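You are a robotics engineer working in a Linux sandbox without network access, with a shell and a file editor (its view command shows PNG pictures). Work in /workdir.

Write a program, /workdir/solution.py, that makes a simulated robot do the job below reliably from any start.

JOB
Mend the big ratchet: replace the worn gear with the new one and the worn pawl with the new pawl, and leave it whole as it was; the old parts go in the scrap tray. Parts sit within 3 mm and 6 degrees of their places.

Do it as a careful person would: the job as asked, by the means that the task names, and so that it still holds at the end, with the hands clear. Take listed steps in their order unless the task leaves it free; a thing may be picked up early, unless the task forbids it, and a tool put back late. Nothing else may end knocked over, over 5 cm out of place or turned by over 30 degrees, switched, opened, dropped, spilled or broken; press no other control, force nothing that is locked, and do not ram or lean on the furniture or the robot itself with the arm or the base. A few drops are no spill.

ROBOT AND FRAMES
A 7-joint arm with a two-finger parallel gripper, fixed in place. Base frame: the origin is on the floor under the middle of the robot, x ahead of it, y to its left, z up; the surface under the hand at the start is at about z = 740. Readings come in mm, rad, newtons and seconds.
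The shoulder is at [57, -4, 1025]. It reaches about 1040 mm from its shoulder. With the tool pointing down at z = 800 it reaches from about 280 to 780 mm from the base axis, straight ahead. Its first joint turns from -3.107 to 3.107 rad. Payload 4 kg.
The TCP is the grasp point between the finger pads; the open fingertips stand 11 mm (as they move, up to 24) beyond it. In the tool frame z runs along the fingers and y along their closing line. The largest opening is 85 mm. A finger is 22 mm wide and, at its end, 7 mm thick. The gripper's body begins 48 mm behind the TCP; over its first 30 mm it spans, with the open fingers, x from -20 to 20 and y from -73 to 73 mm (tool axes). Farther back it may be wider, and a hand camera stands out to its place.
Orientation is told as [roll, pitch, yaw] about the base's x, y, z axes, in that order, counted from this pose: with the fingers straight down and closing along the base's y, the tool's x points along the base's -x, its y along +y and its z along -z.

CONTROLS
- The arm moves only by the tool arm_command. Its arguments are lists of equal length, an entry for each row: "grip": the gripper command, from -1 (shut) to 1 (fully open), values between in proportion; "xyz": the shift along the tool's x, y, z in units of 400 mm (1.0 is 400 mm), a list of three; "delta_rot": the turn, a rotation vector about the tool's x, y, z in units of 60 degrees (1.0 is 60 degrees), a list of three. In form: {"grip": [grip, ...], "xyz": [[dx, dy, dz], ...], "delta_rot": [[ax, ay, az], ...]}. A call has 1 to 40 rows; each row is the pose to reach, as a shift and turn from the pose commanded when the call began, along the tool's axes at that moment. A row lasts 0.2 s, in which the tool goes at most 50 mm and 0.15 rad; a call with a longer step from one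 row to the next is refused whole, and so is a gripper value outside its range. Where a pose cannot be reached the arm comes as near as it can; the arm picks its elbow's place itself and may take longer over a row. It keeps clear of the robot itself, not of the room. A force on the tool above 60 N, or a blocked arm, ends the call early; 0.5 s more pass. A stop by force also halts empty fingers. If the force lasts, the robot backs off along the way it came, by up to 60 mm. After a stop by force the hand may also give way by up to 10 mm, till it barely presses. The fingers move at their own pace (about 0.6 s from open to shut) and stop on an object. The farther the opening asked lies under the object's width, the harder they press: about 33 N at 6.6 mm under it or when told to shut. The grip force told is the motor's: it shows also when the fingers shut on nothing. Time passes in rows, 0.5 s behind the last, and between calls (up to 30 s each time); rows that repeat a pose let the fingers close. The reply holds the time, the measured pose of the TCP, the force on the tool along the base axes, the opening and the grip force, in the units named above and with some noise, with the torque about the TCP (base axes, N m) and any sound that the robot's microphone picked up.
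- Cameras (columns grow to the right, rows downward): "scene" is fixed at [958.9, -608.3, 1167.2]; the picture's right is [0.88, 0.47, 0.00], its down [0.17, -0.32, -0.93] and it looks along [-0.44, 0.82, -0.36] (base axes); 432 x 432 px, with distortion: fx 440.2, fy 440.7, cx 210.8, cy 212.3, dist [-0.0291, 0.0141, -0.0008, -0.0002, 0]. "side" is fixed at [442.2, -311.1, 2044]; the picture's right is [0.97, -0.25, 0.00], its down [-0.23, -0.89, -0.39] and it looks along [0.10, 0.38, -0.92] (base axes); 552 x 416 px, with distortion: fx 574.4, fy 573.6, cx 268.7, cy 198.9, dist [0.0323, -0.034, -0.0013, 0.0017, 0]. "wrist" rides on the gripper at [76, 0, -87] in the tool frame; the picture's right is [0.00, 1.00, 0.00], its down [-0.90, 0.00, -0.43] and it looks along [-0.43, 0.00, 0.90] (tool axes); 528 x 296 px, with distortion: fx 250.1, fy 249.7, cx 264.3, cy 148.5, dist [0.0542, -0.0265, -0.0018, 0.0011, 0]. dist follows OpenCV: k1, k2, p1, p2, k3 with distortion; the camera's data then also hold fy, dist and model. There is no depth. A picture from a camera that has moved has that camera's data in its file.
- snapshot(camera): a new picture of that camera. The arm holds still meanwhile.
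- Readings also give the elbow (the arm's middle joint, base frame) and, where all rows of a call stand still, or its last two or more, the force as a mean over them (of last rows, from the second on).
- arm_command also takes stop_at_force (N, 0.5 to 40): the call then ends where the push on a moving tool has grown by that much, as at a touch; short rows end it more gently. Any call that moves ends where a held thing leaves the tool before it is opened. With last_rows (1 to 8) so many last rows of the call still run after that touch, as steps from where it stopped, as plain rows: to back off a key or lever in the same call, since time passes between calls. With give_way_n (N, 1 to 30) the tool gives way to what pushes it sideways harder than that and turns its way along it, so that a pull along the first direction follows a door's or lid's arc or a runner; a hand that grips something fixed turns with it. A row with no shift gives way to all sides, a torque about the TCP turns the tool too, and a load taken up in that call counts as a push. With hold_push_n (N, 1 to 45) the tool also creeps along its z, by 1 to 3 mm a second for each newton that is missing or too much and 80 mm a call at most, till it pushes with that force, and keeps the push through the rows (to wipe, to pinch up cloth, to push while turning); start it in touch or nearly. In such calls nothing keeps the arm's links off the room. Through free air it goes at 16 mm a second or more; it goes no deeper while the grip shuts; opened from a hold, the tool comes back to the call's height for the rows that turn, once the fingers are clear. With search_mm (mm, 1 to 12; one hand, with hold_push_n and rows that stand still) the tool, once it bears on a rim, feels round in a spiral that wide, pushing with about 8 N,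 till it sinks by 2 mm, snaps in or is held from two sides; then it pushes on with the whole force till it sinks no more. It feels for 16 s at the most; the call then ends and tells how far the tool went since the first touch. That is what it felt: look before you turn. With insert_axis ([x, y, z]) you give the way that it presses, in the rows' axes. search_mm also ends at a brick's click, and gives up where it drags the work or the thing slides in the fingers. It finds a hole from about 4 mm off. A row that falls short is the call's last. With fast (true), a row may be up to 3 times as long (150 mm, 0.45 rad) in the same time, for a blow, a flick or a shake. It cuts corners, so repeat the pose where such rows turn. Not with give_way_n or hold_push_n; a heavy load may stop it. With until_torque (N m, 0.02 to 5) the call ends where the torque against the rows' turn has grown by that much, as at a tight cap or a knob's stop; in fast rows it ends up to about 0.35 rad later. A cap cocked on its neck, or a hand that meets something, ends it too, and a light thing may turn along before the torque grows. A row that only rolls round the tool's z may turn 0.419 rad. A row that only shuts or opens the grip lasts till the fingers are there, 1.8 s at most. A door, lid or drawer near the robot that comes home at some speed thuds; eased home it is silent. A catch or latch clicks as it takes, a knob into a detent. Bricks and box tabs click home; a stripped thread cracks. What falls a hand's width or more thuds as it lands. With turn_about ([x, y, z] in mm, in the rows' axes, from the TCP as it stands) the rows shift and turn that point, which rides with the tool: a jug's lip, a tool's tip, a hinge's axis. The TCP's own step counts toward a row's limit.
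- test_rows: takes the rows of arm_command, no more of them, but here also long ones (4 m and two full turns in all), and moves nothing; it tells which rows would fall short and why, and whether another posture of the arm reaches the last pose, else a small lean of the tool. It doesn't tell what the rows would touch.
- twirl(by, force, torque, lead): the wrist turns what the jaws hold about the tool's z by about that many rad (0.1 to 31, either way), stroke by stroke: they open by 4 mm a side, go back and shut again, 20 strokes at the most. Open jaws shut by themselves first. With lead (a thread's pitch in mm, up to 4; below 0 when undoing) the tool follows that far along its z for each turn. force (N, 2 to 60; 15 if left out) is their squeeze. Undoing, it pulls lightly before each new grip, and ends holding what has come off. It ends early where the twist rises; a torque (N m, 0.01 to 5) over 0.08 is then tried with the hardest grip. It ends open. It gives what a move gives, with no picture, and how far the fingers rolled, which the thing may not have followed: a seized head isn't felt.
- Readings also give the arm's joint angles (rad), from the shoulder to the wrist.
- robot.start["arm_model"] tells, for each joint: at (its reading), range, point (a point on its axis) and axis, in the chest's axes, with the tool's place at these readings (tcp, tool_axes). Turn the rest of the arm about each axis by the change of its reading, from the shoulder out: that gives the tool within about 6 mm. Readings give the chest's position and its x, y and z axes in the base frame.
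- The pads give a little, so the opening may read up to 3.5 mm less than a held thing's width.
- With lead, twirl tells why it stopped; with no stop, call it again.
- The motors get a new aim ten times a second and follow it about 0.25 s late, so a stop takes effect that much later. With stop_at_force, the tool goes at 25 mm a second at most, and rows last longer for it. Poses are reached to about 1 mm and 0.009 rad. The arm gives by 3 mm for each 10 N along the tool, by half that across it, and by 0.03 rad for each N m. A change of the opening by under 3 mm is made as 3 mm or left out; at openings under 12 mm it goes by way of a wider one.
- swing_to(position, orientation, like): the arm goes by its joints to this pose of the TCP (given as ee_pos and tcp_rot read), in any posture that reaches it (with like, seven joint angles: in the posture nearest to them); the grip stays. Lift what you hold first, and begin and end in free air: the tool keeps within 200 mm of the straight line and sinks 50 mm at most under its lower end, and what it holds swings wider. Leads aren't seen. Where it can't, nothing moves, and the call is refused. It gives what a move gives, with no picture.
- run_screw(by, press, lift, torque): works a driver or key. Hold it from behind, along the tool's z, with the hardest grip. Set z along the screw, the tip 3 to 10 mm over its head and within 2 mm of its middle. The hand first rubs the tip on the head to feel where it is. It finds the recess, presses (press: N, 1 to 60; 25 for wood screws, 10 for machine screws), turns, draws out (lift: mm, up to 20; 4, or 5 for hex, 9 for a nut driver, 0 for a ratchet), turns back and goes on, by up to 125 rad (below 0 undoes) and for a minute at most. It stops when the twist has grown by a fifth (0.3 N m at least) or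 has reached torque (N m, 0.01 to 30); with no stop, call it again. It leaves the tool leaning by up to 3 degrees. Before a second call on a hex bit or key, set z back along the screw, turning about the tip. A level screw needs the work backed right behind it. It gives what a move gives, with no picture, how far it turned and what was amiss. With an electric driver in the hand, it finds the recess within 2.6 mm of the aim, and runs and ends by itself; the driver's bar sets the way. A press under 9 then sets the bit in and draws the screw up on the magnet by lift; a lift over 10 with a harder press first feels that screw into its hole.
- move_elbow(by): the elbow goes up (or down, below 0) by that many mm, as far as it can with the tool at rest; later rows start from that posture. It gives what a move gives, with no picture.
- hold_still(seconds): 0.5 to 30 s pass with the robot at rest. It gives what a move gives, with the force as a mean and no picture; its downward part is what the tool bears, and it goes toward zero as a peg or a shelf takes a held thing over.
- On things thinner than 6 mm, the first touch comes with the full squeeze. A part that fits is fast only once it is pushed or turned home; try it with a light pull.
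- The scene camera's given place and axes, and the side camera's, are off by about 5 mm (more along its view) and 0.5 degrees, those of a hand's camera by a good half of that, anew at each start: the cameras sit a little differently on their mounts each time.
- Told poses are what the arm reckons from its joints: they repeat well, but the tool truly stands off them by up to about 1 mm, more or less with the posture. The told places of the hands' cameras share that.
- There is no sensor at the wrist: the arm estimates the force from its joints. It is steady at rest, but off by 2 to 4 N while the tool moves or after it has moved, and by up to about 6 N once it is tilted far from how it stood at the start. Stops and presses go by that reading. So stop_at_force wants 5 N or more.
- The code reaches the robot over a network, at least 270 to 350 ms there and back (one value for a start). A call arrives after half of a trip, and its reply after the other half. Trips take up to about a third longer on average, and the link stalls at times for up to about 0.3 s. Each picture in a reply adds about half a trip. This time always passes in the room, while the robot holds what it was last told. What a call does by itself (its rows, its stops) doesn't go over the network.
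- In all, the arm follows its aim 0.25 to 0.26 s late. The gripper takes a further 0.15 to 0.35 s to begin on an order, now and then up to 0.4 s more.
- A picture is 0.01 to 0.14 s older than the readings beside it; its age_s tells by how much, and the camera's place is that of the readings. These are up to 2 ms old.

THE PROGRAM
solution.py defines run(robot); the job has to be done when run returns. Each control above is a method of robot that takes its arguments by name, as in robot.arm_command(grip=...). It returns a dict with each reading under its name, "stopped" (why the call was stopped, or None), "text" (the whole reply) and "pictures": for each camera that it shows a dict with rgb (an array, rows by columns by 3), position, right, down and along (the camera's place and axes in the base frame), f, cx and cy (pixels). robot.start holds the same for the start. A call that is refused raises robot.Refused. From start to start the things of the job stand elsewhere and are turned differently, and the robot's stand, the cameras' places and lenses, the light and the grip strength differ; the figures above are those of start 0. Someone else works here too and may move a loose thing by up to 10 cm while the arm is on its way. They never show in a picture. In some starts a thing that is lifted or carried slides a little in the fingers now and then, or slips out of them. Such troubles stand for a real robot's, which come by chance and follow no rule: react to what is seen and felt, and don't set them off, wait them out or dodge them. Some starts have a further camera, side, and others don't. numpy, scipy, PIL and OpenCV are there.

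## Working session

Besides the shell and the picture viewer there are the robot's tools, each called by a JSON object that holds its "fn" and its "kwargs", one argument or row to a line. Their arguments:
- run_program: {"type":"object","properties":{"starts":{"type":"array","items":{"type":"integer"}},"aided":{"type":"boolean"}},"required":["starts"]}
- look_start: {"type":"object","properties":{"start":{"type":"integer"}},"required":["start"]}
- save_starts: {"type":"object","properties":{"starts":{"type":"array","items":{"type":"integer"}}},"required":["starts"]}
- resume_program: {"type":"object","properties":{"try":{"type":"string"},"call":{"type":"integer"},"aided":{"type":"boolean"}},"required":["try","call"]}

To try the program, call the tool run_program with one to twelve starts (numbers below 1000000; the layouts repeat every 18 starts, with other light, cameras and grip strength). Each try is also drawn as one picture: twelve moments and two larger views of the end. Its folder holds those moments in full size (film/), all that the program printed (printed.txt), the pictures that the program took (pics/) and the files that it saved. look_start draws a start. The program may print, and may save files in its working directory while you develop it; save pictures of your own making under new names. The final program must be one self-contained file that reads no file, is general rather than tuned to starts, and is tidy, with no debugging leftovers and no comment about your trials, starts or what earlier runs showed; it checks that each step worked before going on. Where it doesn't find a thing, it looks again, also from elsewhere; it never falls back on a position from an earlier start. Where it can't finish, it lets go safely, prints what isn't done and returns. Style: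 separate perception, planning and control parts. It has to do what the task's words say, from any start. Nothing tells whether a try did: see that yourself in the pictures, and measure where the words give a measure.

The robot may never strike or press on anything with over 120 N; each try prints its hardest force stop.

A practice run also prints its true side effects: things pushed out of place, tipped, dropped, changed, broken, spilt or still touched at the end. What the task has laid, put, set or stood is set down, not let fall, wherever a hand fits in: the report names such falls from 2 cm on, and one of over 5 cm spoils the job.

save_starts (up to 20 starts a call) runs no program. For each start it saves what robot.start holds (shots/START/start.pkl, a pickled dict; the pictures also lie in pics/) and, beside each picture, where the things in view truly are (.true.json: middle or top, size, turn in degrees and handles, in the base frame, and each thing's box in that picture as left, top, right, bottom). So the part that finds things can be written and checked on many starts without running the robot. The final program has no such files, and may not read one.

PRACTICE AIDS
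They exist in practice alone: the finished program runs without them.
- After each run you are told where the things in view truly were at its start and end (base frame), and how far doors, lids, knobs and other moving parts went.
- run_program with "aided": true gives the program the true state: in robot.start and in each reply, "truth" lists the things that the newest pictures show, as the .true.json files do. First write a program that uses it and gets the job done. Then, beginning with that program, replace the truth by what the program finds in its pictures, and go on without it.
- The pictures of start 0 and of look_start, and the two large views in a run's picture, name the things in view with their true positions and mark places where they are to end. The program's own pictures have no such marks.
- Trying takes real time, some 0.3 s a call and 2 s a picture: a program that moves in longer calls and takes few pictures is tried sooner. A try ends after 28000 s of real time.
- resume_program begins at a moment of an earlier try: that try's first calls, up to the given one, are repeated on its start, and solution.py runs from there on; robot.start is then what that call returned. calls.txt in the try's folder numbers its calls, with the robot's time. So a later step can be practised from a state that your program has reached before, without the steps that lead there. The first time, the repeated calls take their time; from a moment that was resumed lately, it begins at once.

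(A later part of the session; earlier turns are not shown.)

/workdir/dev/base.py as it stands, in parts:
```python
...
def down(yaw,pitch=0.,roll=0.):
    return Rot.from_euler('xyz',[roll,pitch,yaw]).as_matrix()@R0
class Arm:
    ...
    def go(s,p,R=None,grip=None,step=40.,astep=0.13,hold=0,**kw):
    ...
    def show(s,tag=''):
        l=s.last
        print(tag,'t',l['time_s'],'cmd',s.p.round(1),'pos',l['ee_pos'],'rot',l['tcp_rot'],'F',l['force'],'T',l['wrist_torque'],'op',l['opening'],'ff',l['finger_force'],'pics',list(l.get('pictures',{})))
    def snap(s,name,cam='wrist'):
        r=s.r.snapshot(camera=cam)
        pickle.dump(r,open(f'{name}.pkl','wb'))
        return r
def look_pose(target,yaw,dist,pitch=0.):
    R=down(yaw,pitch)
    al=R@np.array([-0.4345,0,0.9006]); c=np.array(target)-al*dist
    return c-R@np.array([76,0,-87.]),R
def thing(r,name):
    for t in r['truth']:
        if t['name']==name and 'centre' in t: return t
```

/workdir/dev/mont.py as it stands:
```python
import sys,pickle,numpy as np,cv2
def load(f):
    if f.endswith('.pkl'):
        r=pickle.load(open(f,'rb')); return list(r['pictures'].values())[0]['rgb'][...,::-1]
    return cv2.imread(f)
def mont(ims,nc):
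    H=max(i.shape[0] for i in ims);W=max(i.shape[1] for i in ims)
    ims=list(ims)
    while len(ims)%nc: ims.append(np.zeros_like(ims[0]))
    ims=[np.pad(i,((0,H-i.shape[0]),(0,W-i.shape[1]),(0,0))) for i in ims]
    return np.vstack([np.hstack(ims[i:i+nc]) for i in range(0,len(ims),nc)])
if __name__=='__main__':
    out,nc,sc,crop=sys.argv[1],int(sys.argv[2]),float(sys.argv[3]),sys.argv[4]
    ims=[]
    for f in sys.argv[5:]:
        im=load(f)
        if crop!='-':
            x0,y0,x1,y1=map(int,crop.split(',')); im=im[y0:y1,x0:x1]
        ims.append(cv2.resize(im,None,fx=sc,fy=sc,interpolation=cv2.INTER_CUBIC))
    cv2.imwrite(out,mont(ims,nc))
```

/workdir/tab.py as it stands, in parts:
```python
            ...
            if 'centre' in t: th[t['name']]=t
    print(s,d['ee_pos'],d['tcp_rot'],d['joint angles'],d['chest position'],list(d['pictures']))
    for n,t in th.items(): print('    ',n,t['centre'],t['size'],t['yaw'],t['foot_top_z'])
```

{"fn": "run_program", "kwargs": {
  "starts": [0],
  "aided": true
}}

```text
start 0: the program ran to its end; ended at 60 s after 30 calls; force stops 0; side effects: none; picture: runs/003_start0/film.png
truly, at the start (base frame, mm): new pawl middle [553.0, 202.0, 761.0], turned -145.0 degrees; new gear middle [507.0, 455.0, 765.0], turned -103.0 degrees; ratchet cover middle [479.0, 164.0, 780.0], turned -45.0 degrees; worn gear middle [470.0, 173.0, 782.0], turned -45.0 degrees; worn pawl middle [492.0, 151.0, 778.0], turned -45.0 degrees; scrap tray top [354.0, 255.0, 744.0], turned -45.0 degrees; scrap tray middle [354.0, 255.0, 756.0], turned -45.0 degrees
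truly, at the end (base frame, mm): new pawl middle [553.0, 202.0, 761.0], turned -145.0 degrees; new gear middle [507.0, 455.0, 765.0], turned -103.0 degrees; ratchet cover middle [479.0, 164.0, 780.0], turned -45.0 degrees; worn gear middle [470.0, 173.0, 782.0], turned -45.0 degrees; worn pawl middle [492.0, 151.0, 778.0], turned -45.0 degrees; scrap tray top [354.0, 255.0, 744.0], turned -45.0 degrees; scrap tray middle [354.0, 255.0, 756.0], turned -45.0 degrees; leaflet middle [822.0, 403.0, 873.0], turned -44.0 degrees
] T [0.07, 0.04, 0.03] op 85.1 ff 0.1 pics []
op85 t 35.6 cmd [540. 320. 775.] pos [539.7, 320.5, 774.9] rot [0.0, 0.0, -0.782] F [0.3, 0.5, 0.7] T [-0.07, 0.08, 0.02] op 85.1 ff 0.1 pics []
stopped stopped in row 16: the force on the tool changed by as much as was asked; the commanded pose now lies on the row's line, as far along as the tool got
touch t 39.5 cmd [540.7 320.7 751.7] pos [540.7, 320.7, 751.7] rot [0.002, 0.0, -0.782] F [-0.2, -0.3, 2.9] T [0.1, 0.13, -0.04] op 85.1 ff 0.1 pics []
still t 40.9 cmd [540.7 320.7 751.7] pos [540.7, 320.8, 751.7] rot [0.002, 0.0, -0.782] F [-0.1, -0.3, 2.8] T [0.09, 0.12, -0.04] op 85.1 ff 0.1 pics []
op55 t 42.8 cmd [540. 320. 775.] pos [539.6, 320.3, 775.1] rot [0.0, 0.0, -0.79] F [-0.6, 0.0, 0.4] T [0.08, 0.0, -0.05] op 55.1 ff 0.1 pics []
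stopped stopped in row 10: the force on the tool changed by as much as was asked; the commanded pose now lies on the row's line, as far along as the tool got
touch t 45.6 cmd [539.5 319.6 761.1] pos [539.5, 319.6, 761.1] rot [0.002, 0.0, -0.79] F [-1.0, -0.1, 2.8] T [-0.05, -0.03, 0.05] op 55.1 ff 0.1 pics []
still t 47.0 cmd [539.5 319.6 761.1] pos [539.5, 319.7, 761.1] rot [0.0, 0.0, -0.79] F [-0.8, 0.0, 2.6] T [-0.06, -0.02, 0.06] op 55.1 ff 0.0 pics []
op19 t 48.9 cmd [540. 320. 775.] pos [540.3, 320.6, 775.0] rot [-0.003, 0.002, -0.782] F [0.3, -0.3, 0.1] T [0.14, -0.01, -0.11] op 19.1 ff 0.1 pics []
stopped stopped in row 8: the force on the tool changed by as much as was asked; the commanded pose now lies on the row's line, as far along as the tool got
touch t 51.2 cmd [540.2 320.8 765.5] pos [540.2, 320.8, 765.5] rot [-0.003, 0.002, -0.782] F [-0.3, -1.3, 2.0] T [0.15, 0.0, -0.07] op 19.1 ff 0.1 pics []
still t 52.7 cmd [540.2 320.8 765.5] pos [540.1, 320.9, 765.5] rot [-0.003, 0.002, -0.782] F [-0.2, -1.2, 1.8] T [0.16, 0.02, -0.07] op 19.1 ff 0.0 pics []
op0 t 54.5 cmd [540. 320. 775.] pos [539.5, 319.1, 774.4] rot [-0.003, 0.002, -0.782] F [0.2, -0.4, -0.3] T [0.15, 0.09, -0.09] op 0.0 ff 24.7 pics []
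stopped stopped in row 8: the force on the tool changed by as much as was asked; the commanded pose now lies on the row's line, as far along as the tool got
touch t 56.9 cmd [539.9 319.3 765. ] pos [539.9, 319.3, 765.0] rot [-0.003, 0.002, -0.782] F [-1.1, -1.0, 2.4] T [0.19, -0.14, -0.05] op 0.0 ff 24.1 pics []
still t 58.2 cmd [539.9 319.3 765. ] pos [540.0, 319.3, 765.0] rot [-0.003, 0.002, -0.782] F [-1.0, -0.9, 2.1] T [0.2, -0.14, -0.04] op 0.0 ff 23.9 pics []
```

```bash
cd /workdir; R=runs/003_start0
python3 dev/mont.py b.png 2 3.4 164,78,364,218 $R/side*.pkl $R/gear*.pkl $R/pawl*.pkl
```

```text
(no output)
```

View /workdir/b.png

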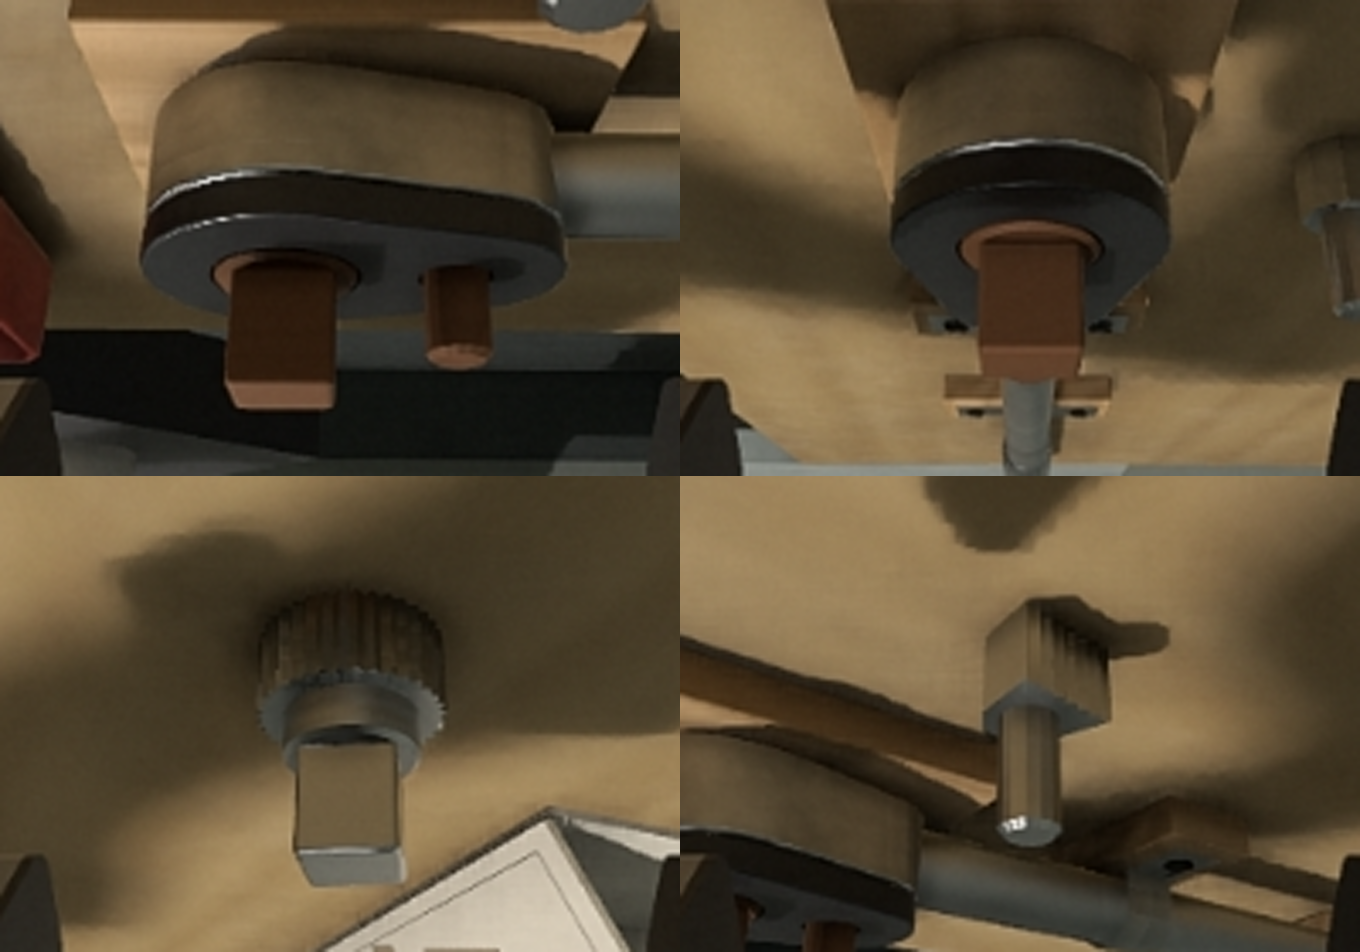

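```bash
cd /workdir; cat > dev/e3.py <<'E'
def G(op): return op/42.5-1
def run(robot):
    a=Arm(robot); st=robot.start
    d=np.radians
    g=np.array([470,173.]); ax=np.array([np.cos(d(-45)),np.sin(d(-45))]); pw=g+31.5*ax
    Y=d(-45); R=down(Y)
    def P(xy,z): return [xy[0],xy[1],z]
    def views(tag,c,z,dist=140,yaws=(-45,-135),pitch=0):
        for yaw in yaws:
            p,R_=look_pose(P(c,z),d(yaw),dist,d(pitch))
            a.go([a.p[0],a.p[1],850],grip=1); a.go(P(p,850),R_); a.go(p,R_,hold=2)
            a.snap(f'{tag}_{yaw}')
    a.go(P(g,850),R,grip=G(68)); a.go(P(g,798.5),hold=2); a.show('pre'); a.snap('cov_pre')
    a.go(a.p,grip=-1,hold=4); a.show('grip'); a.snap('cov_grip')
    for dz in (1,2,4,8):
        a.go(P(g,798.5+dz),step=1,hold=2); a.show(f'lift{dz}')
    a.go(P(g,840),step=8,hold=2); a.show('up'); print(thing(a.snap('cov_up'),'ratchet cover'))
    park=np.array([540,330.])
    a.go(P(park,840)); a.go(P(park,768)); a.go(P(park,755),step=1,stop_at_force=6); a.show('park')
    a.go(a.p,grip=G(70),hold=3); a.go(P(park,850)); 
    views('parked',park+13*ax,748,150,(-45,))
    views('open',g+13*ax,776,165,pitch=10)
    # gear
    a.go(P(g,850),R,grip=G(35)); a.go(P(g,812),hold=2); a.go(a.p,grip=-1,hold=4); a.show('grip gear')
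    for dz in (1,2,4,8):
        a.go(P(g,812+dz),step=1,hold=2); a.show(f'lift{dz}')
    a.go(P(g,860),step=8,hold=2); a.show('up'); print(thing(a.snap('gear_up'),'worn gear'))
    t=np.array([354,255.])+np.array([20,20])
    a.go(P(t,860)); a.go(P(t,805)); a.go(P(t,790),step=1,stop_at_force=6); a.show('tray')
    a.go(a.p,grip=G(35),hold=3); a.go(P(t,860))
    views('nogear',g+13*ax,776,150,pitch=10)
    a.go(P(pw,850),R,grip=G(30)); a.go(P(pw,806),hold=2); a.go(a.p,grip=-1,hold=4); a.show('grip pawl')
    for dz in (1,2,4,8):
        a.go(P(pw,806+dz),step=1,hold=2); a.show(f'lift{dz}')
    a.go(P(pw,860),step=8,hold=2); a.show('up'); print(thing(a.snap('pawl_up'),'worn pawl'))
    t=np.array([354,255.])-np.array([20,20])
    a.go(P(t,860)); a.go(P(t,800)); a.go(P(t,785),step=1,stop_at_force=6); a.show('tray')
    a.go(a.p,grip=G(30),hold=3); a.go(P(t,860))
    views('empty',g+13*ax,776,130,yaws=(-45,-135,-225),pitch=10)
    views('emptytop',g+13*ax,776,150,yaws=(-135,),pitch=25)
    a.go([a.p[0],a.p[1],900],R)
E
cat dev/base.py dev/e3.py > solution.py
```

```text
(no output)
```

{"fn": "run_program", "kwargs": {
  "starts": [0],
  "aided": true
}}

```text
start 0: the program ran to its end; ended at 142 s after 81 calls; force stops 0; side effects: none; picture: runs/004_start0/film.png
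truly, at the start (base frame, mm): new pawl middle [553.0, 202.0, 761.0], turned -145.0 degrees; new gear middle [507.0, 455.0, 765.0], turned -103.0 degrees; ratchet cover middle [479.0, 164.0, 780.0], turned -45.0 degrees; worn gear middle [470.0, 173.0, 782.0], turned -45.0 degrees; worn pawl middle [492.0, 151.0, 778.0], turned -45.0 degrees; scrap tray top [354.0, 255.0, 744.0], turned -45.0 degrees; scrap tray middle [354.0, 255.0, 756.0], turned -45.0 degrees
truly, at the end (base frame, mm): new pawl middle [553.0, 202.0, 761.0], turned -145.0 degrees; new gear middle [507.0, 455.0, 765.0], turned -103.0 degrees; ratchet cover middle [550.0, 321.0, 744.0], turned -45.0 degrees; worn gear middle [375.0, 276.0, 769.0], turned -45.0 degrees; worn pawl middle [335.0, 235.0, 765.0], turned -44.0 degrees; scrap tray top [354.0, 255.0, 744.0], turned -45.0 degrees; scrap tray middle [354.0, 255.0, 756.0], turned -45.0 degrees; leaflet middle [822.0, 403.0, 873.0], turned -44.0 degrees
.8] T [0.09, -0.07, -0.01] op 19.1 ff 32.4 pics []
lift2 t 55.0 cmd [470. 173. 814.] pos [469.7, 173.0, 813.4] rot [0.002, -0.002, -0.786] F [-0.5, -0.6, -0.1] T [0.04, 0.01, -0.05] op 19.1 ff 33.0 pics []
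lift4 t 56.9 cmd [470. 173. 816.] pos [469.8, 173.0, 815.1] rot [0.002, -0.002, -0.784] F [-0.1, -0.9, -2.5] T [0.11, 0.06, -0.05] op 19.1 ff 32.4 pics []
lift8 t 59.1 cmd [470. 173. 820.] pos [470.1, 172.5, 819.5] rot [0.001, -0.003, -0.785] F [-0.9, -1.1, -1.7] T [0.08, -0.06, -0.06] op 19.1 ff 32.3 pics []
up t 61.6 cmd [470. 173. 860.] pos [469.6, 173.0, 859.6] rot [0.001, -0.003, -0.785] F [-0.3, 0.3, -3.3] T [-0.06, -0.05, -0.03] op 19.1 ff 32.5 pics []
{'name': 'worn gear', 'centre': [470.0, 173.0, 830.0], 'size': [38.0, 38.0, 50.0], 'yaw': -45.0, 'tilt': 0, 'foot_top_z': [805.0, 855.0]}
stopped stopped in row 10: the force on the tool changed by as much as was asked; the commanded pose now lies on the row's line, as far along as the tool got
tray t 68.0 cmd [373.6 275.3 799. ] pos [373.6, 275.3, 799.0] rot [0.002, -0.002, -0.784] F [0.0, -0.1, -0.3] T [0.03, 0.04, 0.03] op 18.8 ff 32.9 pics []
grip pawl t 90.9 cmd [492.3 150.7 806. ] pos [492.0, 150.4, 806.1] rot [0.002, 0.004, -0.787] F [0.1, -1.4, 1.3] T [0.06, 0.01, 0.02] op 11.9 ff 32.7 pics []
lift1 t 92.4 cmd [492.3 150.7 807. ] pos [491.9, 150.2, 806.9] rot [0.002, 0.004, -0.789] F [1.1, -1.4, 0.3] T [0.07, 0.2, 0.04] op 11.9 ff 32.6 pics []
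lift2 t 93.8 cmd [492.3 150.7 808. ] pos [492.0, 150.3, 807.9] rot [0.002, 0.004, -0.789] F [0.4, -0.4, 0.6] T [-0.03, 0.11, 0.01] op 11.9 ff 32.9 pics []
lift4 t 95.5 cmd [492.3 150.7 810. ] pos [491.9, 150.3, 809.6] rot [0.002, 0.004, -0.789] F [-0.1, -1.2, -0.8] T [0.05, 0.02, 0.0] op 11.9 ff 33.5 pics []
lift8 t 97.5 cmd [492.3 150.7 814. ] pos [492.6, 150.2, 814.0] rot [0.002, 0.004, -0.789] F [-0.5, 0.1, -2.0] T [0.02, 0.0, -0.11] op 11.9 ff 33.7 pics []
up t 100.0 cmd [492.3 150.7 860. ] pos [492.2, 150.1, 859.8] rot [0.002, 0.004, -0.789] F [0.1, -0.1, -1.3] T [-0.03, 0.19, 0.03] op 11.9 ff 33.0 pics []
{'name': 'worn pawl', 'centre': [493.0, 150.0, 832.0], 'size': [21.0, 24.0, 43.0], 'yaw': -44.0, 'tilt': 1, 'foot_top_z': [811.0, 854.0]}
stopped stopped in row 11: the force on the tool changed by as much as was asked; the commanded pose now lies on the row's line, as far along as the tool got
tray t 106.7 cmd [334.2 234.7 792.8] pos [334.2, 234.7, 792.8] rot [-0.002, 0.002, -0.789] F [1.4, 0.1, 2.6] T [0.08, 0.26, 0.1] op 11.9 ff 32.4 pics []
```

```bash
cd /workdir; R=runs/004_start0; head -12 $R/printed.txt | cut -c1-200
python3 dev/mont.py b.png 3 2.4 154,58,374,238 $R/open*.pkl $R/parked*.pkl $R/nogear*.pkl $R/empty*.pkl
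python3 dev/mont.py a.png 2 1.2 - $R/cov_grip.pkl $R/cov_up.pkl $R/gear_up.pkl $R/pawl_up.pkl
```

```text
pre t 3.9 cmd [470.  173.  798.5] pos [469.7, 173.4, 798.9] rot [0.0, 0.002, -0.784] F [-0.1, -1.3, 2.7] T [0.11, 0.18, 0.03] op 68.3 ff 0.0 pics []
grip t 6.7 cmd [470.  173.  798.5] pos [469.6, 173.0, 798.5] rot [-0.003, 0.002, -0.784] F [-2.2, -1.0, 2.6] T [-0.05, 0.26, 0.07] op 54.8 ff 32.9 pics []
lift1 t 8.8 cmd [470.  173.  799.5] pos [469.6, 173.0, 798.5] rot [-0.003, 0.002, -0.784] F [-2.1, -0.9, 2.1] T [-0.06, 0.26, 0.07] op 54.8 ff 32.4 pics []
lift2 t 10.2 cmd [470.  173.  800.5] pos [469.6, 173.0, 798.5] rot [-0.003, 0.002, -0.784] F [-2.2, -0.9, -0.9] T [-0.06, 0.26, 0.07] op 54.8 ff 32.8 pics []
lift4 t 11.9 cmd [470.  173.  802.5] pos [469.6, 173.0, 798.5] rot [-0.003, 0.004, -0.784] F [-2.2, -0.8, -7.2] T [-0.05, 0.25, 0.07] op 54.8 ff 32.5 pics []
lift8 t 13.9 cmd [470.  173.  806.5] pos [470.4, 173.5, 806.4] rot [0.0, 0.002, -0.784] F [-1.0, -0.9, -1.4] T [0.18, 0.06, -0.1] op 54.8 ff 33.0 pics []
up t 16.2 cmd [470. 173. 840.] pos [469.9, 173.5, 839.6] rot [-0.002, 0.002, -0.784] F [-1.0, -1.2, -1.4] T [0.2, -0.03, -0.14] op 54.8 ff 32.9 pics []
{'name': 'ratchet cover', 'centre': [479.0, 164.0, 821.0], 'size': [81.0, 55.0, 8.0], 'yaw': -45.0, 'tilt': 0, 'foot_top_z': [817.0, 826.0]}
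stopped stopped in row 10: the force on the tool changed by as much as was asked; the commanded pose now lies on the row's line, as far along as the tool got
park t 22.8 cmd [540.2 330.8 763.2] pos [540.2, 330.8, 763.2] rot [0.0, 0.002, -0.784] F [0.7, -0.4, 2.0] T [0.14, 0.22, 0.05] op 54.8 ff 32.9 pics []
grip gear t 51.7 cmd [470. 173. 812.] pos [470.0, 173.1, 811.9] rot [0.002, -0.002, -0.784] F [-0.8, -0.5, 2.2] T [0.12, -0.08, -0.02] op 19.1 ff 32.8 pics []
lift1 t 53.4 cmd [470. 173. 813.] pos [469.9, 173.1, 812.0] rot [0.0, -0.002, -0.784] F [-1.2, -0.5, 1.8] T [0.09, -0.07, -0.01] op 19.1 ff 32.4 pics []
```

View /workdir/b.png

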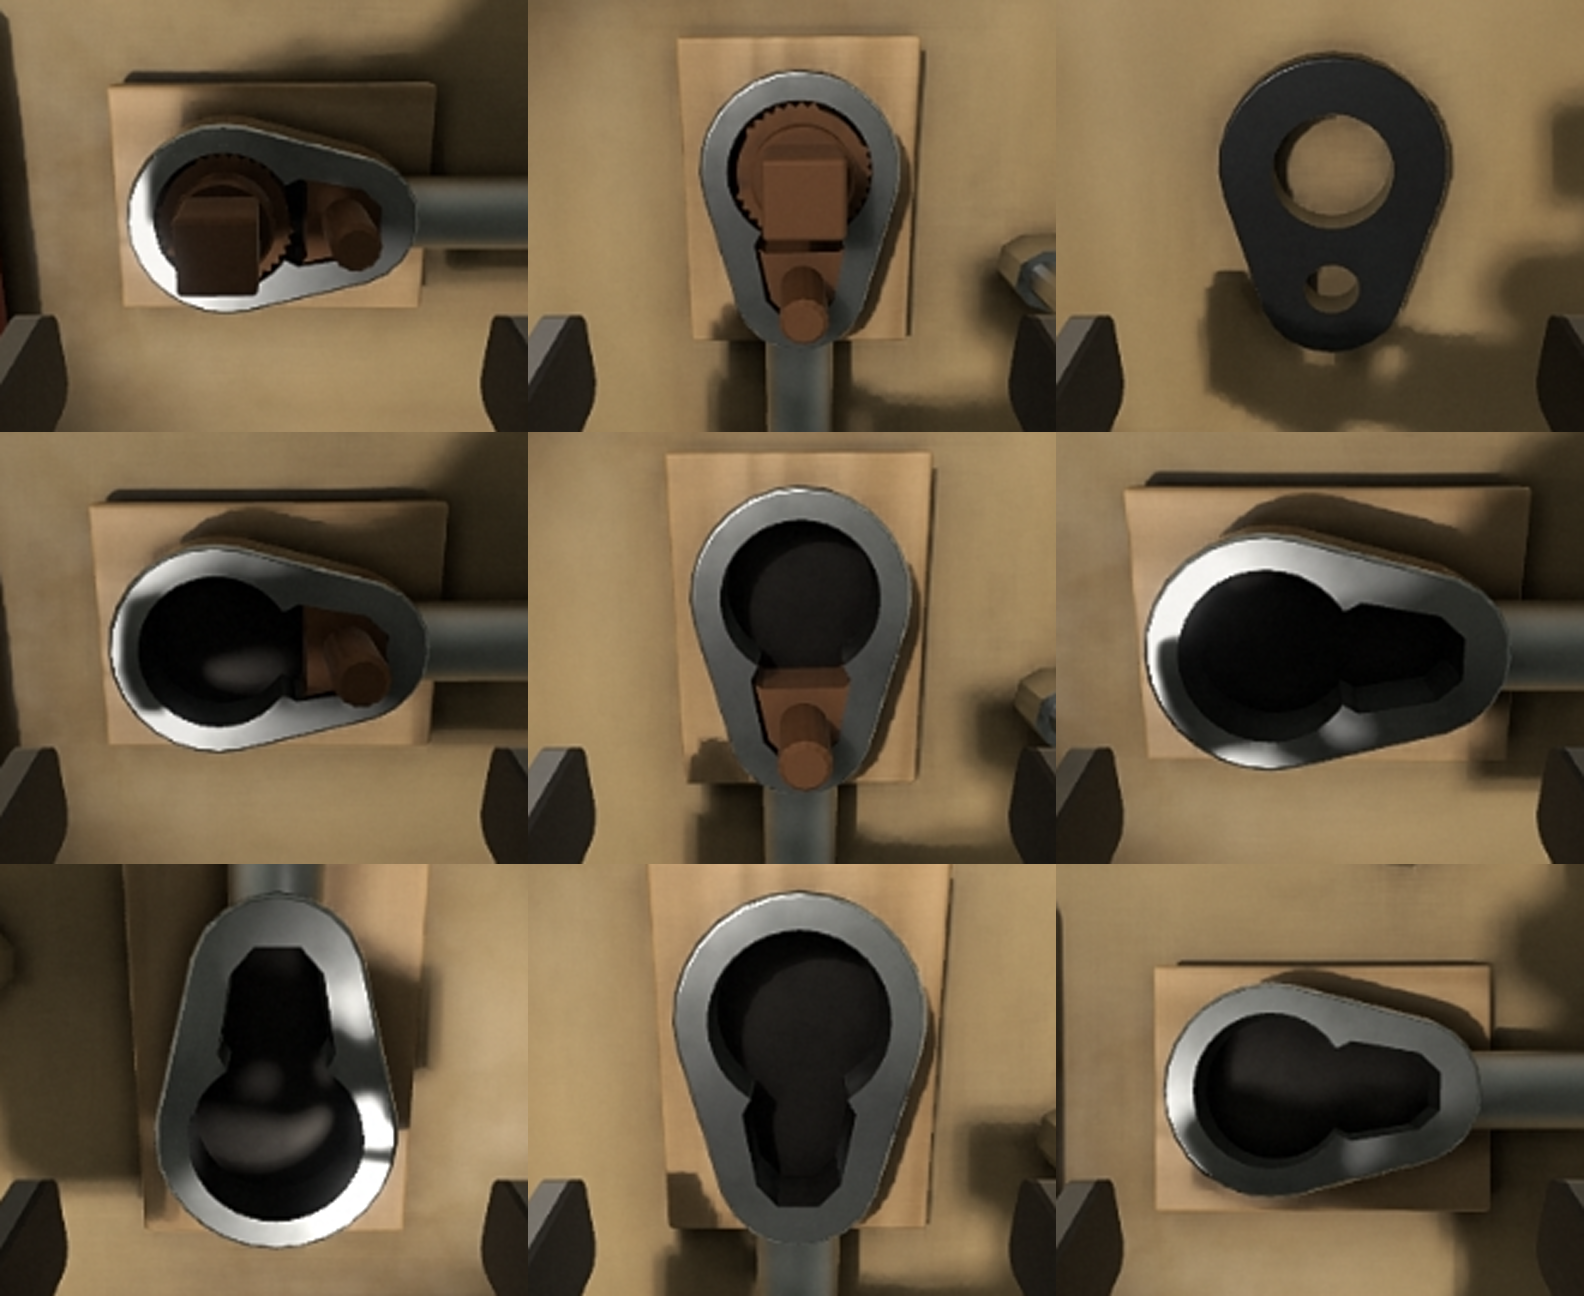

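View /workdir/a.png

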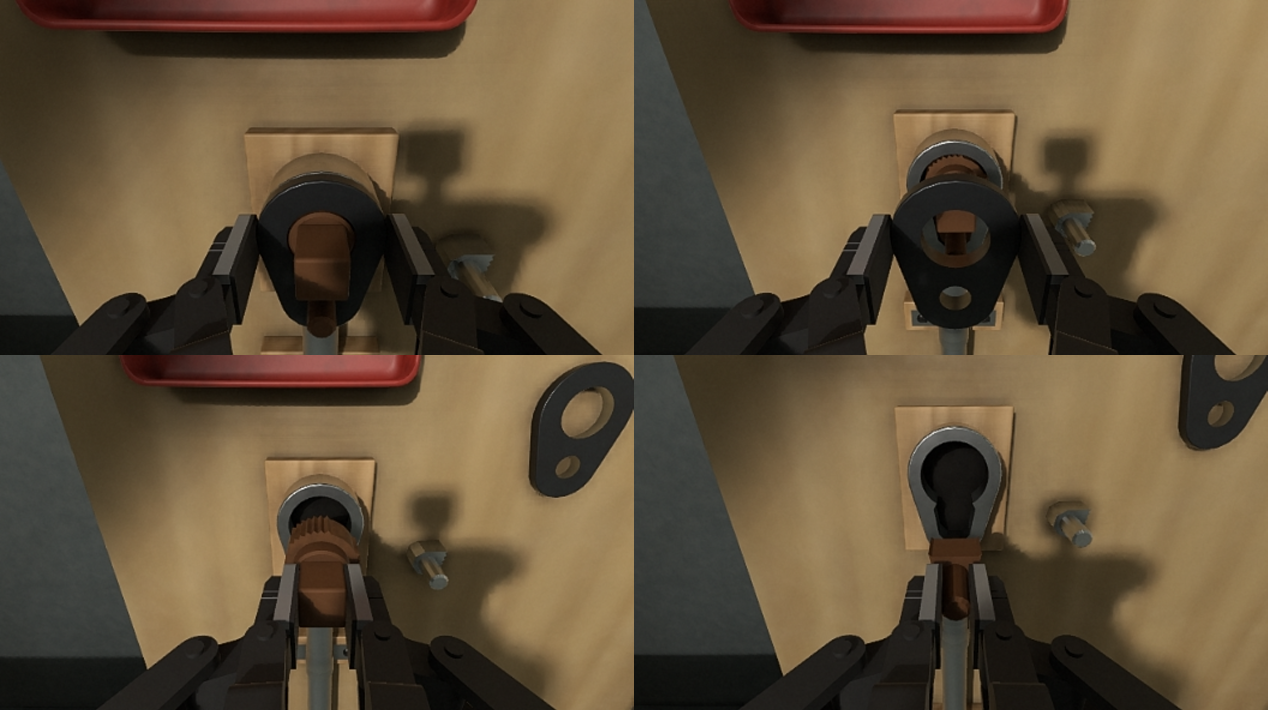

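```bash
cd /workdir; tail -3 runs/004_start0/calls.txt; cat > dev/e4.py <<'E'
def G(op): return op/42.5-1
def run(robot):
    a=Arm(robot); st=robot.start
    d=np.radians
    g=np.array([470,173.]); ax=np.array([np.cos(d(-45)),np.sin(d(-45))]); pw=g+32*ax
    Y=d(-45); R=down(Y)
    def P(xy,z): return [xy[0],xy[1],z]
    def extra():
        t=a.last['text'].split('\n')
        for l in t:
            if l.split(':')[0] not in ('time_s','ee_pos','tcp_rot','force','wrist_torque','opening','finger_force','joint angles','elbow','chest position','chest axes',"joints allow a turn about the tool's z of"): print('   >>',l)
    def views(tag,c,z,yaws):
        for yaw in yaws:
            R_=down(d(yaw)); p=np.array(P(c,z))-R_@np.array([76,0,0])*0.85
            a.go([a.p[0],a.p[1],max(a.p[2],830)],grip=1); a.go(P(p,830),R_); a.go(p,R_,hold=2)
            a.snap(f'{tag}_{yaw}')
    def seat(xy,z,name):
        a.go(P(xy,z+24),hold=2); a.show('over'); a.snap(name.replace(' ','_')+'_over')
        a.go(P(xy,z-3),step=2,stop_at_force=7); a.show('down'); extra()
        for k in range(4):
            a.go(a.p-[0,0,2],step=1,hold=2); a.show('push'); extra()
        print(thing(a.snap(name.replace(' ','_')+'_in'),name))
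        a.go(P(xy,z+2),step=2,hold=2); a.show('pull'); extra()
        a.go(P(xy,z-6),step=2,hold=2); a.show('push'); extra()
        a.go(P(xy,z-1),step=2,hold=2); a.show('rest'); extra()
    c=np.array([553,202.])
    views('np',c,815,(-45,-135))
    c=c+1*np.array([np.cos(d(-145)),np.sin(d(-145))])
    a.go(P(a.p,850));a.go(P(c,850),down(d(-145)),grip=G(30)); a.go(P(c,791),hold=2); a.go(a.p,grip=-1,hold=4); a.show('grip pawl'); a.snap('np_grip')
    a.go(P(c,850)); a.go(P(pw,850),R)
    seat(pw,791+17,'new pawl')
    a.go(a.p,grip=G(30),hold=3); a.go(P(pw,850))
    c=np.array([507,455.])
    views('ng',c,815,(-13,-103,-193))
    a.go(P(a.p,850));a.go(P(c,850),down(d(-103)),grip=G(35)); a.go(P(c,796),hold=2); a.go(a.p,grip=-1,hold=4); a.show('grip gear'); a.snap('ng_grip')
    a.go(P(c,865)); a.go(P(g,865),R)
    seat(g,796+17,'new gear')
    a.go(a.p,grip=G(35),hold=3); a.go(P(g,850))
    views('filled',g+13*ax,830,(-45,-135))
    c=np.array([550,321.])-13*ax
    a.go(P(c,850),R,grip=G(68)); a.go(P(c,762.5),hold=2); a.go(a.p,grip=-1,hold=4); a.show('grip cover')
    a.go(P(c,850)); a.go(P(g,850),hold=2); a.snap('cover_high')
    seat(g,762.5+36,'ratchet cover')
    a.go(a.p,grip=G(68),hold=3); a.go(P(g,850))
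    views('done',g+13*ax,830,(-45,-135))
E
cat dev/base.py dev/e4.py > solution.py
```

```text
79 137.9 s arm_command
80 138.4 s snapshot
81 142.0 s arm_command
```

{"fn": "resume_program", "kwargs": {
  "try": "004_start0",
  "call": 81,
  "aided": true
}}

```text
start 0: the program ran to its end; ended at 303 s after 95 calls; force stops 3, the hardest at 65 N; side effects: none; picture: runs/005_start0/film.png
truly, at the start (base frame, mm): new pawl middle [553.0, 202.0, 761.0], turned -145.0 degrees; new gear middle [507.0, 455.0, 765.0], turned -103.0 degrees; ratchet cover middle [479.0, 164.0, 780.0], turned -45.0 degrees; worn gear middle [470.0, 173.0, 782.0], turned -45.0 degrees; worn pawl middle [492.0, 151.0, 778.0], turned -45.0 degrees; scrap tray top [354.0, 255.0, 744.0], turned -45.0 degrees; scrap tray middle [354.0, 255.0, 756.0], turned -45.0 degrees
truly, at the end (base frame, mm): new pawl middle [493.0, 151.0, 778.0], turned -45.0 degrees; new gear middle [471.0, 174.0, 782.0], turned -44.0 degrees; ratchet cover middle [529.0, 363.0, 744.0], turned -44.0 degrees; worn gear middle [375.0, 276.0, 769.0], turned -45.0 degrees; worn pawl middle [335.0, 235.0, 765.0], turned -44.0 degrees; scrap tray top [354.0, 255.0, 744.0], turned -45.0 degrees; scrap tray middle [354.0, 255.0, 756.0], turned -45.0 degrees
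e row's line, as far along as the tool got
push t 271.9 cmd [469.1 173.  828.9] pos [469.7, 173.1, 830.9] rot [-0.001, -0.003, -0.787] F [-1.0, -1.7, 5.8] T [0.16, 0.06, 0.02] op 0.0 ff 22.4 pics []
   >> mean force: [-1.01, -1.7, 5.7]
push t 273.6 cmd [469.1 173.  826.9] pos [469.7, 173.1, 830.9] rot [-0.001, -0.005, -0.787] F [-2.0, -2.4, 10.0] T [0.14, 0.08, 0.02] op 0.0 ff 22.8 pics []
   >> mean force: [-1.97, -2.43, 10.04]
push t 275.2 cmd [469.1 173.  824.9] pos [469.6, 173.1, 830.9] rot [-0.001, -0.005, -0.787] F [-2.8, -3.1, 14.3] T [0.15, 0.12, 0.02] op 0.0 ff 24.0 pics []
   >> mean force: [-2.81, -3.09, 14.31]
push t 276.9 cmd [469.1 173.  822.9] pos [469.6, 173.1, 830.9] rot [-0.001, -0.005, -0.787] F [-3.6, -3.8, 18.5] T [0.15, 0.16, 0.02] op 0.0 ff 23.2 pics []
   >> mean force: [-3.63, -3.78, 18.55]
{'name': 'ratchet cover', 'centre': [529.0, 363.0, 744.0], 'size': [81.0, 55.0, 8.0], 'yaw': -44.0, 'tilt': 0, 'foot_top_z': [740.0, 748.0]}
stopped stopped in row 11: the force on the tool passed its limit at 61 N (the readings are from after the stop); the commanded pose is now the measured one
pull t 280.5 cmd [470.7 173.4 831.3] pos [470.7, 173.4, 831.3] rot [-0.003, -0.003, -0.787] F [-0.9, -2.5, 4.7] T [0.11, 0.15, -0.02] op 0.0 ff 22.2 pics []
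   >> stops so far: 1, the hardest at 61 N
   >> stopped in row 11: the force on the tool passed its limit at 61 N (the readings are from after the stop); the commanded pose is now the measured one
stopped stopped in row 15: the force on the tool passed its limit at 65 N (the readings are from after the stop); the commanded pose is now the measured one
push t 284.3 cmd [471.4 173.3 831.3] pos [471.4, 173.3, 831.3] rot [0.002, -0.008, -0.787] F [-1.3, -2.3, 7.3] T [0.14, 0.2, -0.05] op 0.0 ff 22.5 pics []
   >> stops so far: 2, the hardest at 65 N
   >> stopped in row 15: the force on the tool passed its limit at 65 N (the readings are from after the stop); the commanded pose is now the measured one
stopped stopped in row 14: the force on the tool passed its limit at 62 N (the readings are from after the stop); the commanded pose is now the measured one
rest t 288.0 cmd [472.1 172.9 831.2] pos [472.1, 172.9, 831.2] rot [0.007, -0.01, -0.787] F [-1.6, -2.6, 8.3] T [0.06, 0.36, -0.03] op 0.0 ff 22.6 pics []
   >> stops so far: 3, the hardest at 65 N
   >> stopped in row 14: the force on the tool passed its limit at 62 N (the readings are from after the stop); the commanded pose is now the measured one
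```

```bash
cd /workdir; R=runs/005_start0; grep -v "mean force" $R/printed.txt | cut -c1-175 | head -36
python3 - <<'E'
import pickle,glob,os
for f in sorted(glob.glob('/workdir/runs/005_start0/*.pkl'),key=os.path.getmtime):
    r=pickle.load(open(f,'rb')); print(os.path.basename(f),[(t['centre']) for t in r['truth'] if t['name']=='ratchet cover'])
E
python3 dev/mont.py b.png 4 2.4 194,0,334,140 $R/np_-*.pkl $R/ng_-*.pkl $R/filled*.pkl
python3 dev/mont.py a.png 4 2.4 194,130,334,270 $R/np_grip.pkl $R/new_pawl_over.pkl $R/ng_grip.pkl $R/new_gear_over.pkl
python3 -c "
import cv2,numpy as np
cv2.imwrite('b.png',np.vstack([cv2.imread('b.png'),cv2.imread('a.png')]))"
```

```text
grip pawl t 160.0 cmd [552.2 201.4 791. ] pos [552.1, 200.9, 790.5] rot [-0.001, -0.002, -2.527] F [-0.1, -0.3, 0.6] T [0.11, 0.23, 0.07] op 11.9 ff 32.7 pics []
over t 166.9 cmd [492.6 150.4 832. ] pos [492.8, 149.8, 832.0] rot [-0.002, -0.003, -0.787] F [2.0, -0.2, 0.5] T [-0.06, 0.4, 0.03] op 11.9 ff 32.4 pics []
stopped stopped in row 8: the force on the tool changed by as much as was asked; the commanded pose now lies on the row's line, as far along as the tool got
down t 170.0 cmd [492.5 149.8 820.3] pos [492.5, 149.8, 820.3] rot [-0.002, -0.003, -0.787] F [-0.2, -0.8, 2.6] T [0.05, 0.24, 0.05] op 11.9 ff 33.0 pics []
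   >> stopped in row 8: the force on the tool changed by as much as was asked; the commanded pose now lies on the row's line, as far along as the tool got
push t 171.6 cmd [492.5 149.8 818.3] pos [492.6, 149.8, 820.3] rot [-0.002, -0.005, -0.787] F [-0.9, -1.2, 6.4] T [0.04, 0.25, 0.06] op 11.9 ff 33.3 pics []
push t 173.3 cmd [492.5 149.8 816.3] pos [492.7, 149.9, 820.3] rot [-0.002, -0.005, -0.787] F [-1.8, -1.6, 10.6] T [0.02, 0.28, 0.05] op 11.9 ff 33.4 pics []
push t 175.0 cmd [492.5 149.8 814.3] pos [492.8, 149.9, 820.3] rot [-0.002, -0.005, -0.785] F [-2.7, -2.2, 14.8] T [0.02, 0.31, 0.05] op 11.9 ff 32.5 pics []
push t 176.6 cmd [492.5 149.8 812.3] pos [493.2, 150.2, 820.4] rot [0.0, -0.007, -0.786] F [-3.4, -2.6, 18.7] T [0.02, 0.29, 0.06] op 11.9 ff 32.8 pics []
{'name': 'new pawl', 'centre': [493.0, 151.0, 779.0], 'size': [21.0, 24.0, 43.0], 'yaw': -45.0, 'tilt': 1, 'foot_top_z': [757.0, 800.0]}
pull t 178.8 cmd [492.6 150.4 810. ] pos [493.7, 150.4, 819.2] rot [0.0, -0.009, -0.787] F [-2.9, -2.7, 22.1] T [0.02, 0.33, 0.05] op 11.9 ff 33.0 pics []
push t 180.9 cmd [492.6 150.4 802. ] pos [493.2, 150.1, 811.5] rot [0.0, -0.01, -0.787] F [-1.9, -3.6, 21.4] T [-0.06, 0.26, 0.0] op 11.9 ff 32.1 pics []
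rest t 182.8 cmd [492.6 150.4 807. ] pos [493.5, 150.3, 811.5] rot [-0.002, -0.009, -0.787] F [-0.7, -3.0, 12.8] T [-0.03, 0.22, -0.02] op 11.9 ff 33.3 pics []
grip gear t 215.2 cmd [507. 455. 796.] pos [506.9, 455.0, 796.3] rot [-0.002, -0.002, -1.8] F [0.4, -0.4, 0.7] T [0.0, 0.05, -0.02] op 19.1 ff 33.0 pics []
over t 221.4 cmd [470. 173. 837.] pos [469.9, 173.1, 837.1] rot [-0.002, 0.002, -0.785] F [0.4, -1.1, -1.9] T [0.17, 0.2, -0.02] op 18.8 ff 32.7 pics []
stopped stopped in row 14: the force on the tool changed by as much as was asked; the commanded pose now lies on the row's line, as far along as the tool got
down t 225.8 cmd [470.4 173.2 812.7] pos [470.4, 173.2, 812.7] rot [-0.004, 0.002, -0.785] F [0.1, 0.5, -0.9] T [-0.13, 0.18, -0.05] op 18.8 ff 32.5 pics []
   >> stopped in row 14: the force on the tool changed by as much as was asked; the commanded pose now lies on the row's line, as far along as the tool got
push t 227.5 cmd [470.4 173.2 810.7] pos [470.5, 173.3, 812.7] rot [-0.002, 0.0, -0.785] F [-0.6, 0.6, 4.3] T [-0.2, 0.14, -0.04] op 18.8 ff 32.3 pics []
push t 229.1 cmd [470.4 173.2 808.7] pos [470.4, 173.4, 812.6] rot [-0.002, -0.002, -0.785] F [-1.6, 0.0, 8.6] T [-0.24, 0.12, -0.03] op 18.8 ff 32.9 pics []
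push t 230.8 cmd [470.4 173.2 806.7] pos [470.4, 173.4, 812.6] rot [-0.002, -0.004, -0.785] F [-2.6, -0.5, 12.9] T [-0.29, 0.11, -0.04] op 18.8 ff 32.8 pics []
push t 232.4 cmd [470.4 173.2 804.7] pos [470.3, 173.4, 812.6] rot [0.0, -0.004, -0.785] F [-3.8, -1.8, 17.6] T [-0.25, 0.09, 0.0] op 18.8 ff 32.9 pics []
{'name': 'new gear', 'centre': [471.0, 174.0, 782.0], 'size': [38.0, 38.0, 50.0], 'yaw': -45.0, 'tilt': 0, 'foot_top_z': [757.0, 807.0]}
pull t 235.4 cmd [470. 173. 815.] pos [469.4, 172.8, 814.7] rot [-0.001, 0.002, -0.786] F [0.5, 0.3, -2.3] T [-0.06, 0.14, -0.01] op 18.8 ff 32.7 pics []
push t 237.4 cmd [470. 173. 807.] pos [469.8, 173.0, 812.4] rot [0.0, -0.002, -0.785] F [-1.8, -3.3, 13.3] T [0.16, 0.28, -0.02] op 18.8 ff 33.4 pics []
rest t 239.3 cmd [470. 173. 812.] pos [470.1, 173.0, 812.5] rot [-0.002, 0.002, -0.785] F [0.8, -0.3, 2.0] T [-0.03, 0.24, -0.02] op 18.8 ff 32.4 pics []
grip cover t 262.7 cmd [540.8 330.2 762.5] pos [542.5, 332.3, 772.8] rot [0.01, -0.002, -0.787] F [-1.0, -1.8, 17.3] T [0.31, 0.12, -0.04] op 0.0 ff 22.8 pics []
stopped stopped in row 3: the held thing left the tool; the commanded pose is now the measured one
over t 268.2 cmd [470.  173.  822.5] pos [469.5, 173.0, 830.9] rot [-0.004, -0.005, -0.785] F [-3.9, -3.5, 20.6] T [-0.01, 0.14, 0.07] op 0.0 ff 22.9 pics []
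stopped stopped in row 3: the force on the tool changed by as much as was asked; the commanded pose now lies on the row's line, as far along as the tool got
down t 270.2 cmd [469.1 173.  830.9] pos [469.1, 173.0, 830.9] rot [-0.003, -0.003, -0.787] F [-0.6, -2.3, 3.4] T [0.21, 0.09, 0.01] op 0.0 ff 26.4 pics []
   >> stopped in row 3: the force on the tool changed by as much as was asked; the commanded pose now lies on the row's line, as far along as the tool got
push t 271.9 cmd [469.1 173.  828.9] pos [469.7, 173.1, 830.9] rot [-0.001, -0.003, -0.787] F [-1.0, -1.7, 5.8] T [0.16, 0.06, 0.02] op 0.0 ff 22.4 pics []
push t 273.6 cmd [469.1 173.  826.9] pos [469.7, 173.1, 830.9] rot [-0.001, -0.005, -0.787] F [-2.0, -2.4, 10.0] T [0.14, 0.08, 0.02] op 0.0 ff 22.8 pics []
push t 275.2 cmd [469.1 173.  824.9] pos [469.6, 173.1, 830.9] rot [-0.001, -0.005, -0.787] F [-2.8, -3.1, 14.3] T [0.15, 0.12, 0.02] op 0.0 ff 24.0 pics []
push t 276.9 cmd [469.1 173.  822.9] pos [469.6, 173.1, 830.9] rot [-0.001, -0.005, -0.787] F [-3.6, -3.8, 18.5] T [0.15, 0.16, 0.02] op 0.0 ff 23.2 pics []
np_-45.pkl [[550.0, 321.0, 744.0]]
np_-135.pkl [[550.0, 321.0, 744.0]]
np_grip.pkl [[550.0, 321.0, 744.0]]
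new_pawl_over.pkl [[550.0, 321.0, 744.0]]
new_pawl_in.pkl [[550.0, 321.0, 744.0]]
ng_-13.pkl [[550.0, 321.0, 744.0]]
ng_-103.pkl [[550.0, 321.0, 744.0]]
ng_-193.pkl [[550.0, 321.0, 744.0]]
ng_grip.pkl [[550.0, 321.0, 744.0]]
new_gear_over.pkl [[550.0, 321.0, 744.0]]
new_gear_in.pkl [[550.0, 321.0, 744.0]]
filled_-45.pkl [[550.0, 321.0, 744.0]]
filled_-135.pkl [[550.0, 321.0, 744.0]]
cover_high.pkl [[529.0, 363.0, 744.0]]
ratchet_cover_over.pkl [[529.0, 363.0, 744.0]]
ratchet_cover_in.pkl [[529.0, 363.0, 744.0]]
done_-45.pkl [[529.0, 363.0, 744.0]]
done_-135.pkl [[529.0, 363.0, 744.0]]
```

View /workdir/b.png

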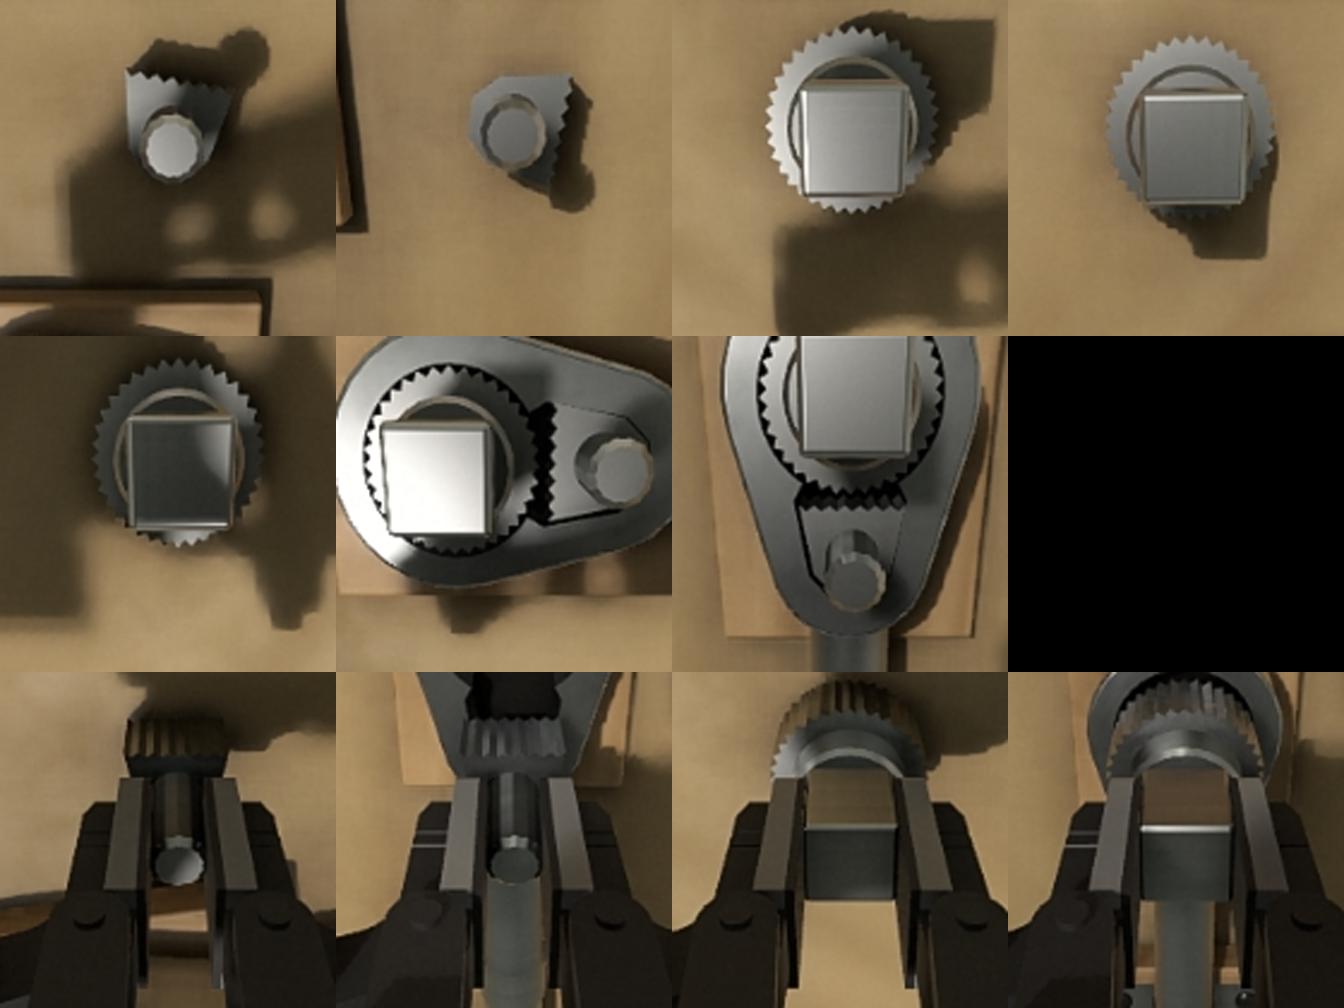

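```bash
cd /workdir; R=runs/005_start0; python3 dev/mont.py a.png 4 2.4 194,130,334,270 $R/new_pawl_over.pkl $R/new_pawl_in.pkl $R/new_gear_over.pkl $R/new_gear_in.pkl
python3 - <<'E'
import pickle,glob,os
for f in ('np_grip','new_pawl_over','new_pawl_in'):
    r=pickle.load(open(f'/workdir/runs/005_start0/{f}.pkl','rb')); print(f,[(t) for t in r['truth'] if t['name']=='new pawl'], r['pictures']['wrist']['position'])
E
```

```text
np_grip [{'name': 'new pawl', 'centre': [553.0, 201.0, 762.0], 'size': [21.0, 24.0, 43.0], 'yaw': -145.0, 'tilt': 1, 'foot_top_z': [740.0, 783.0]}] [614.4 244.8 878.6]
new_pawl_over [{'name': 'new pawl', 'centre': [493.0, 150.0, 804.0], 'size': [21.0, 24.0, 43.0], 'yaw': -45.0, 'tilt': 1, 'foot_top_z': [782.0, 825.0]}] [439.1 204.  919.9]
new_pawl_in [{'name': 'new pawl', 'centre': [493.0, 151.0, 779.0], 'size': [21.0, 24.0, 43.0], 'yaw': -45.0, 'tilt': 1, 'foot_top_z': [757.0, 800.0]}] [439.  204.5 907.9]
```

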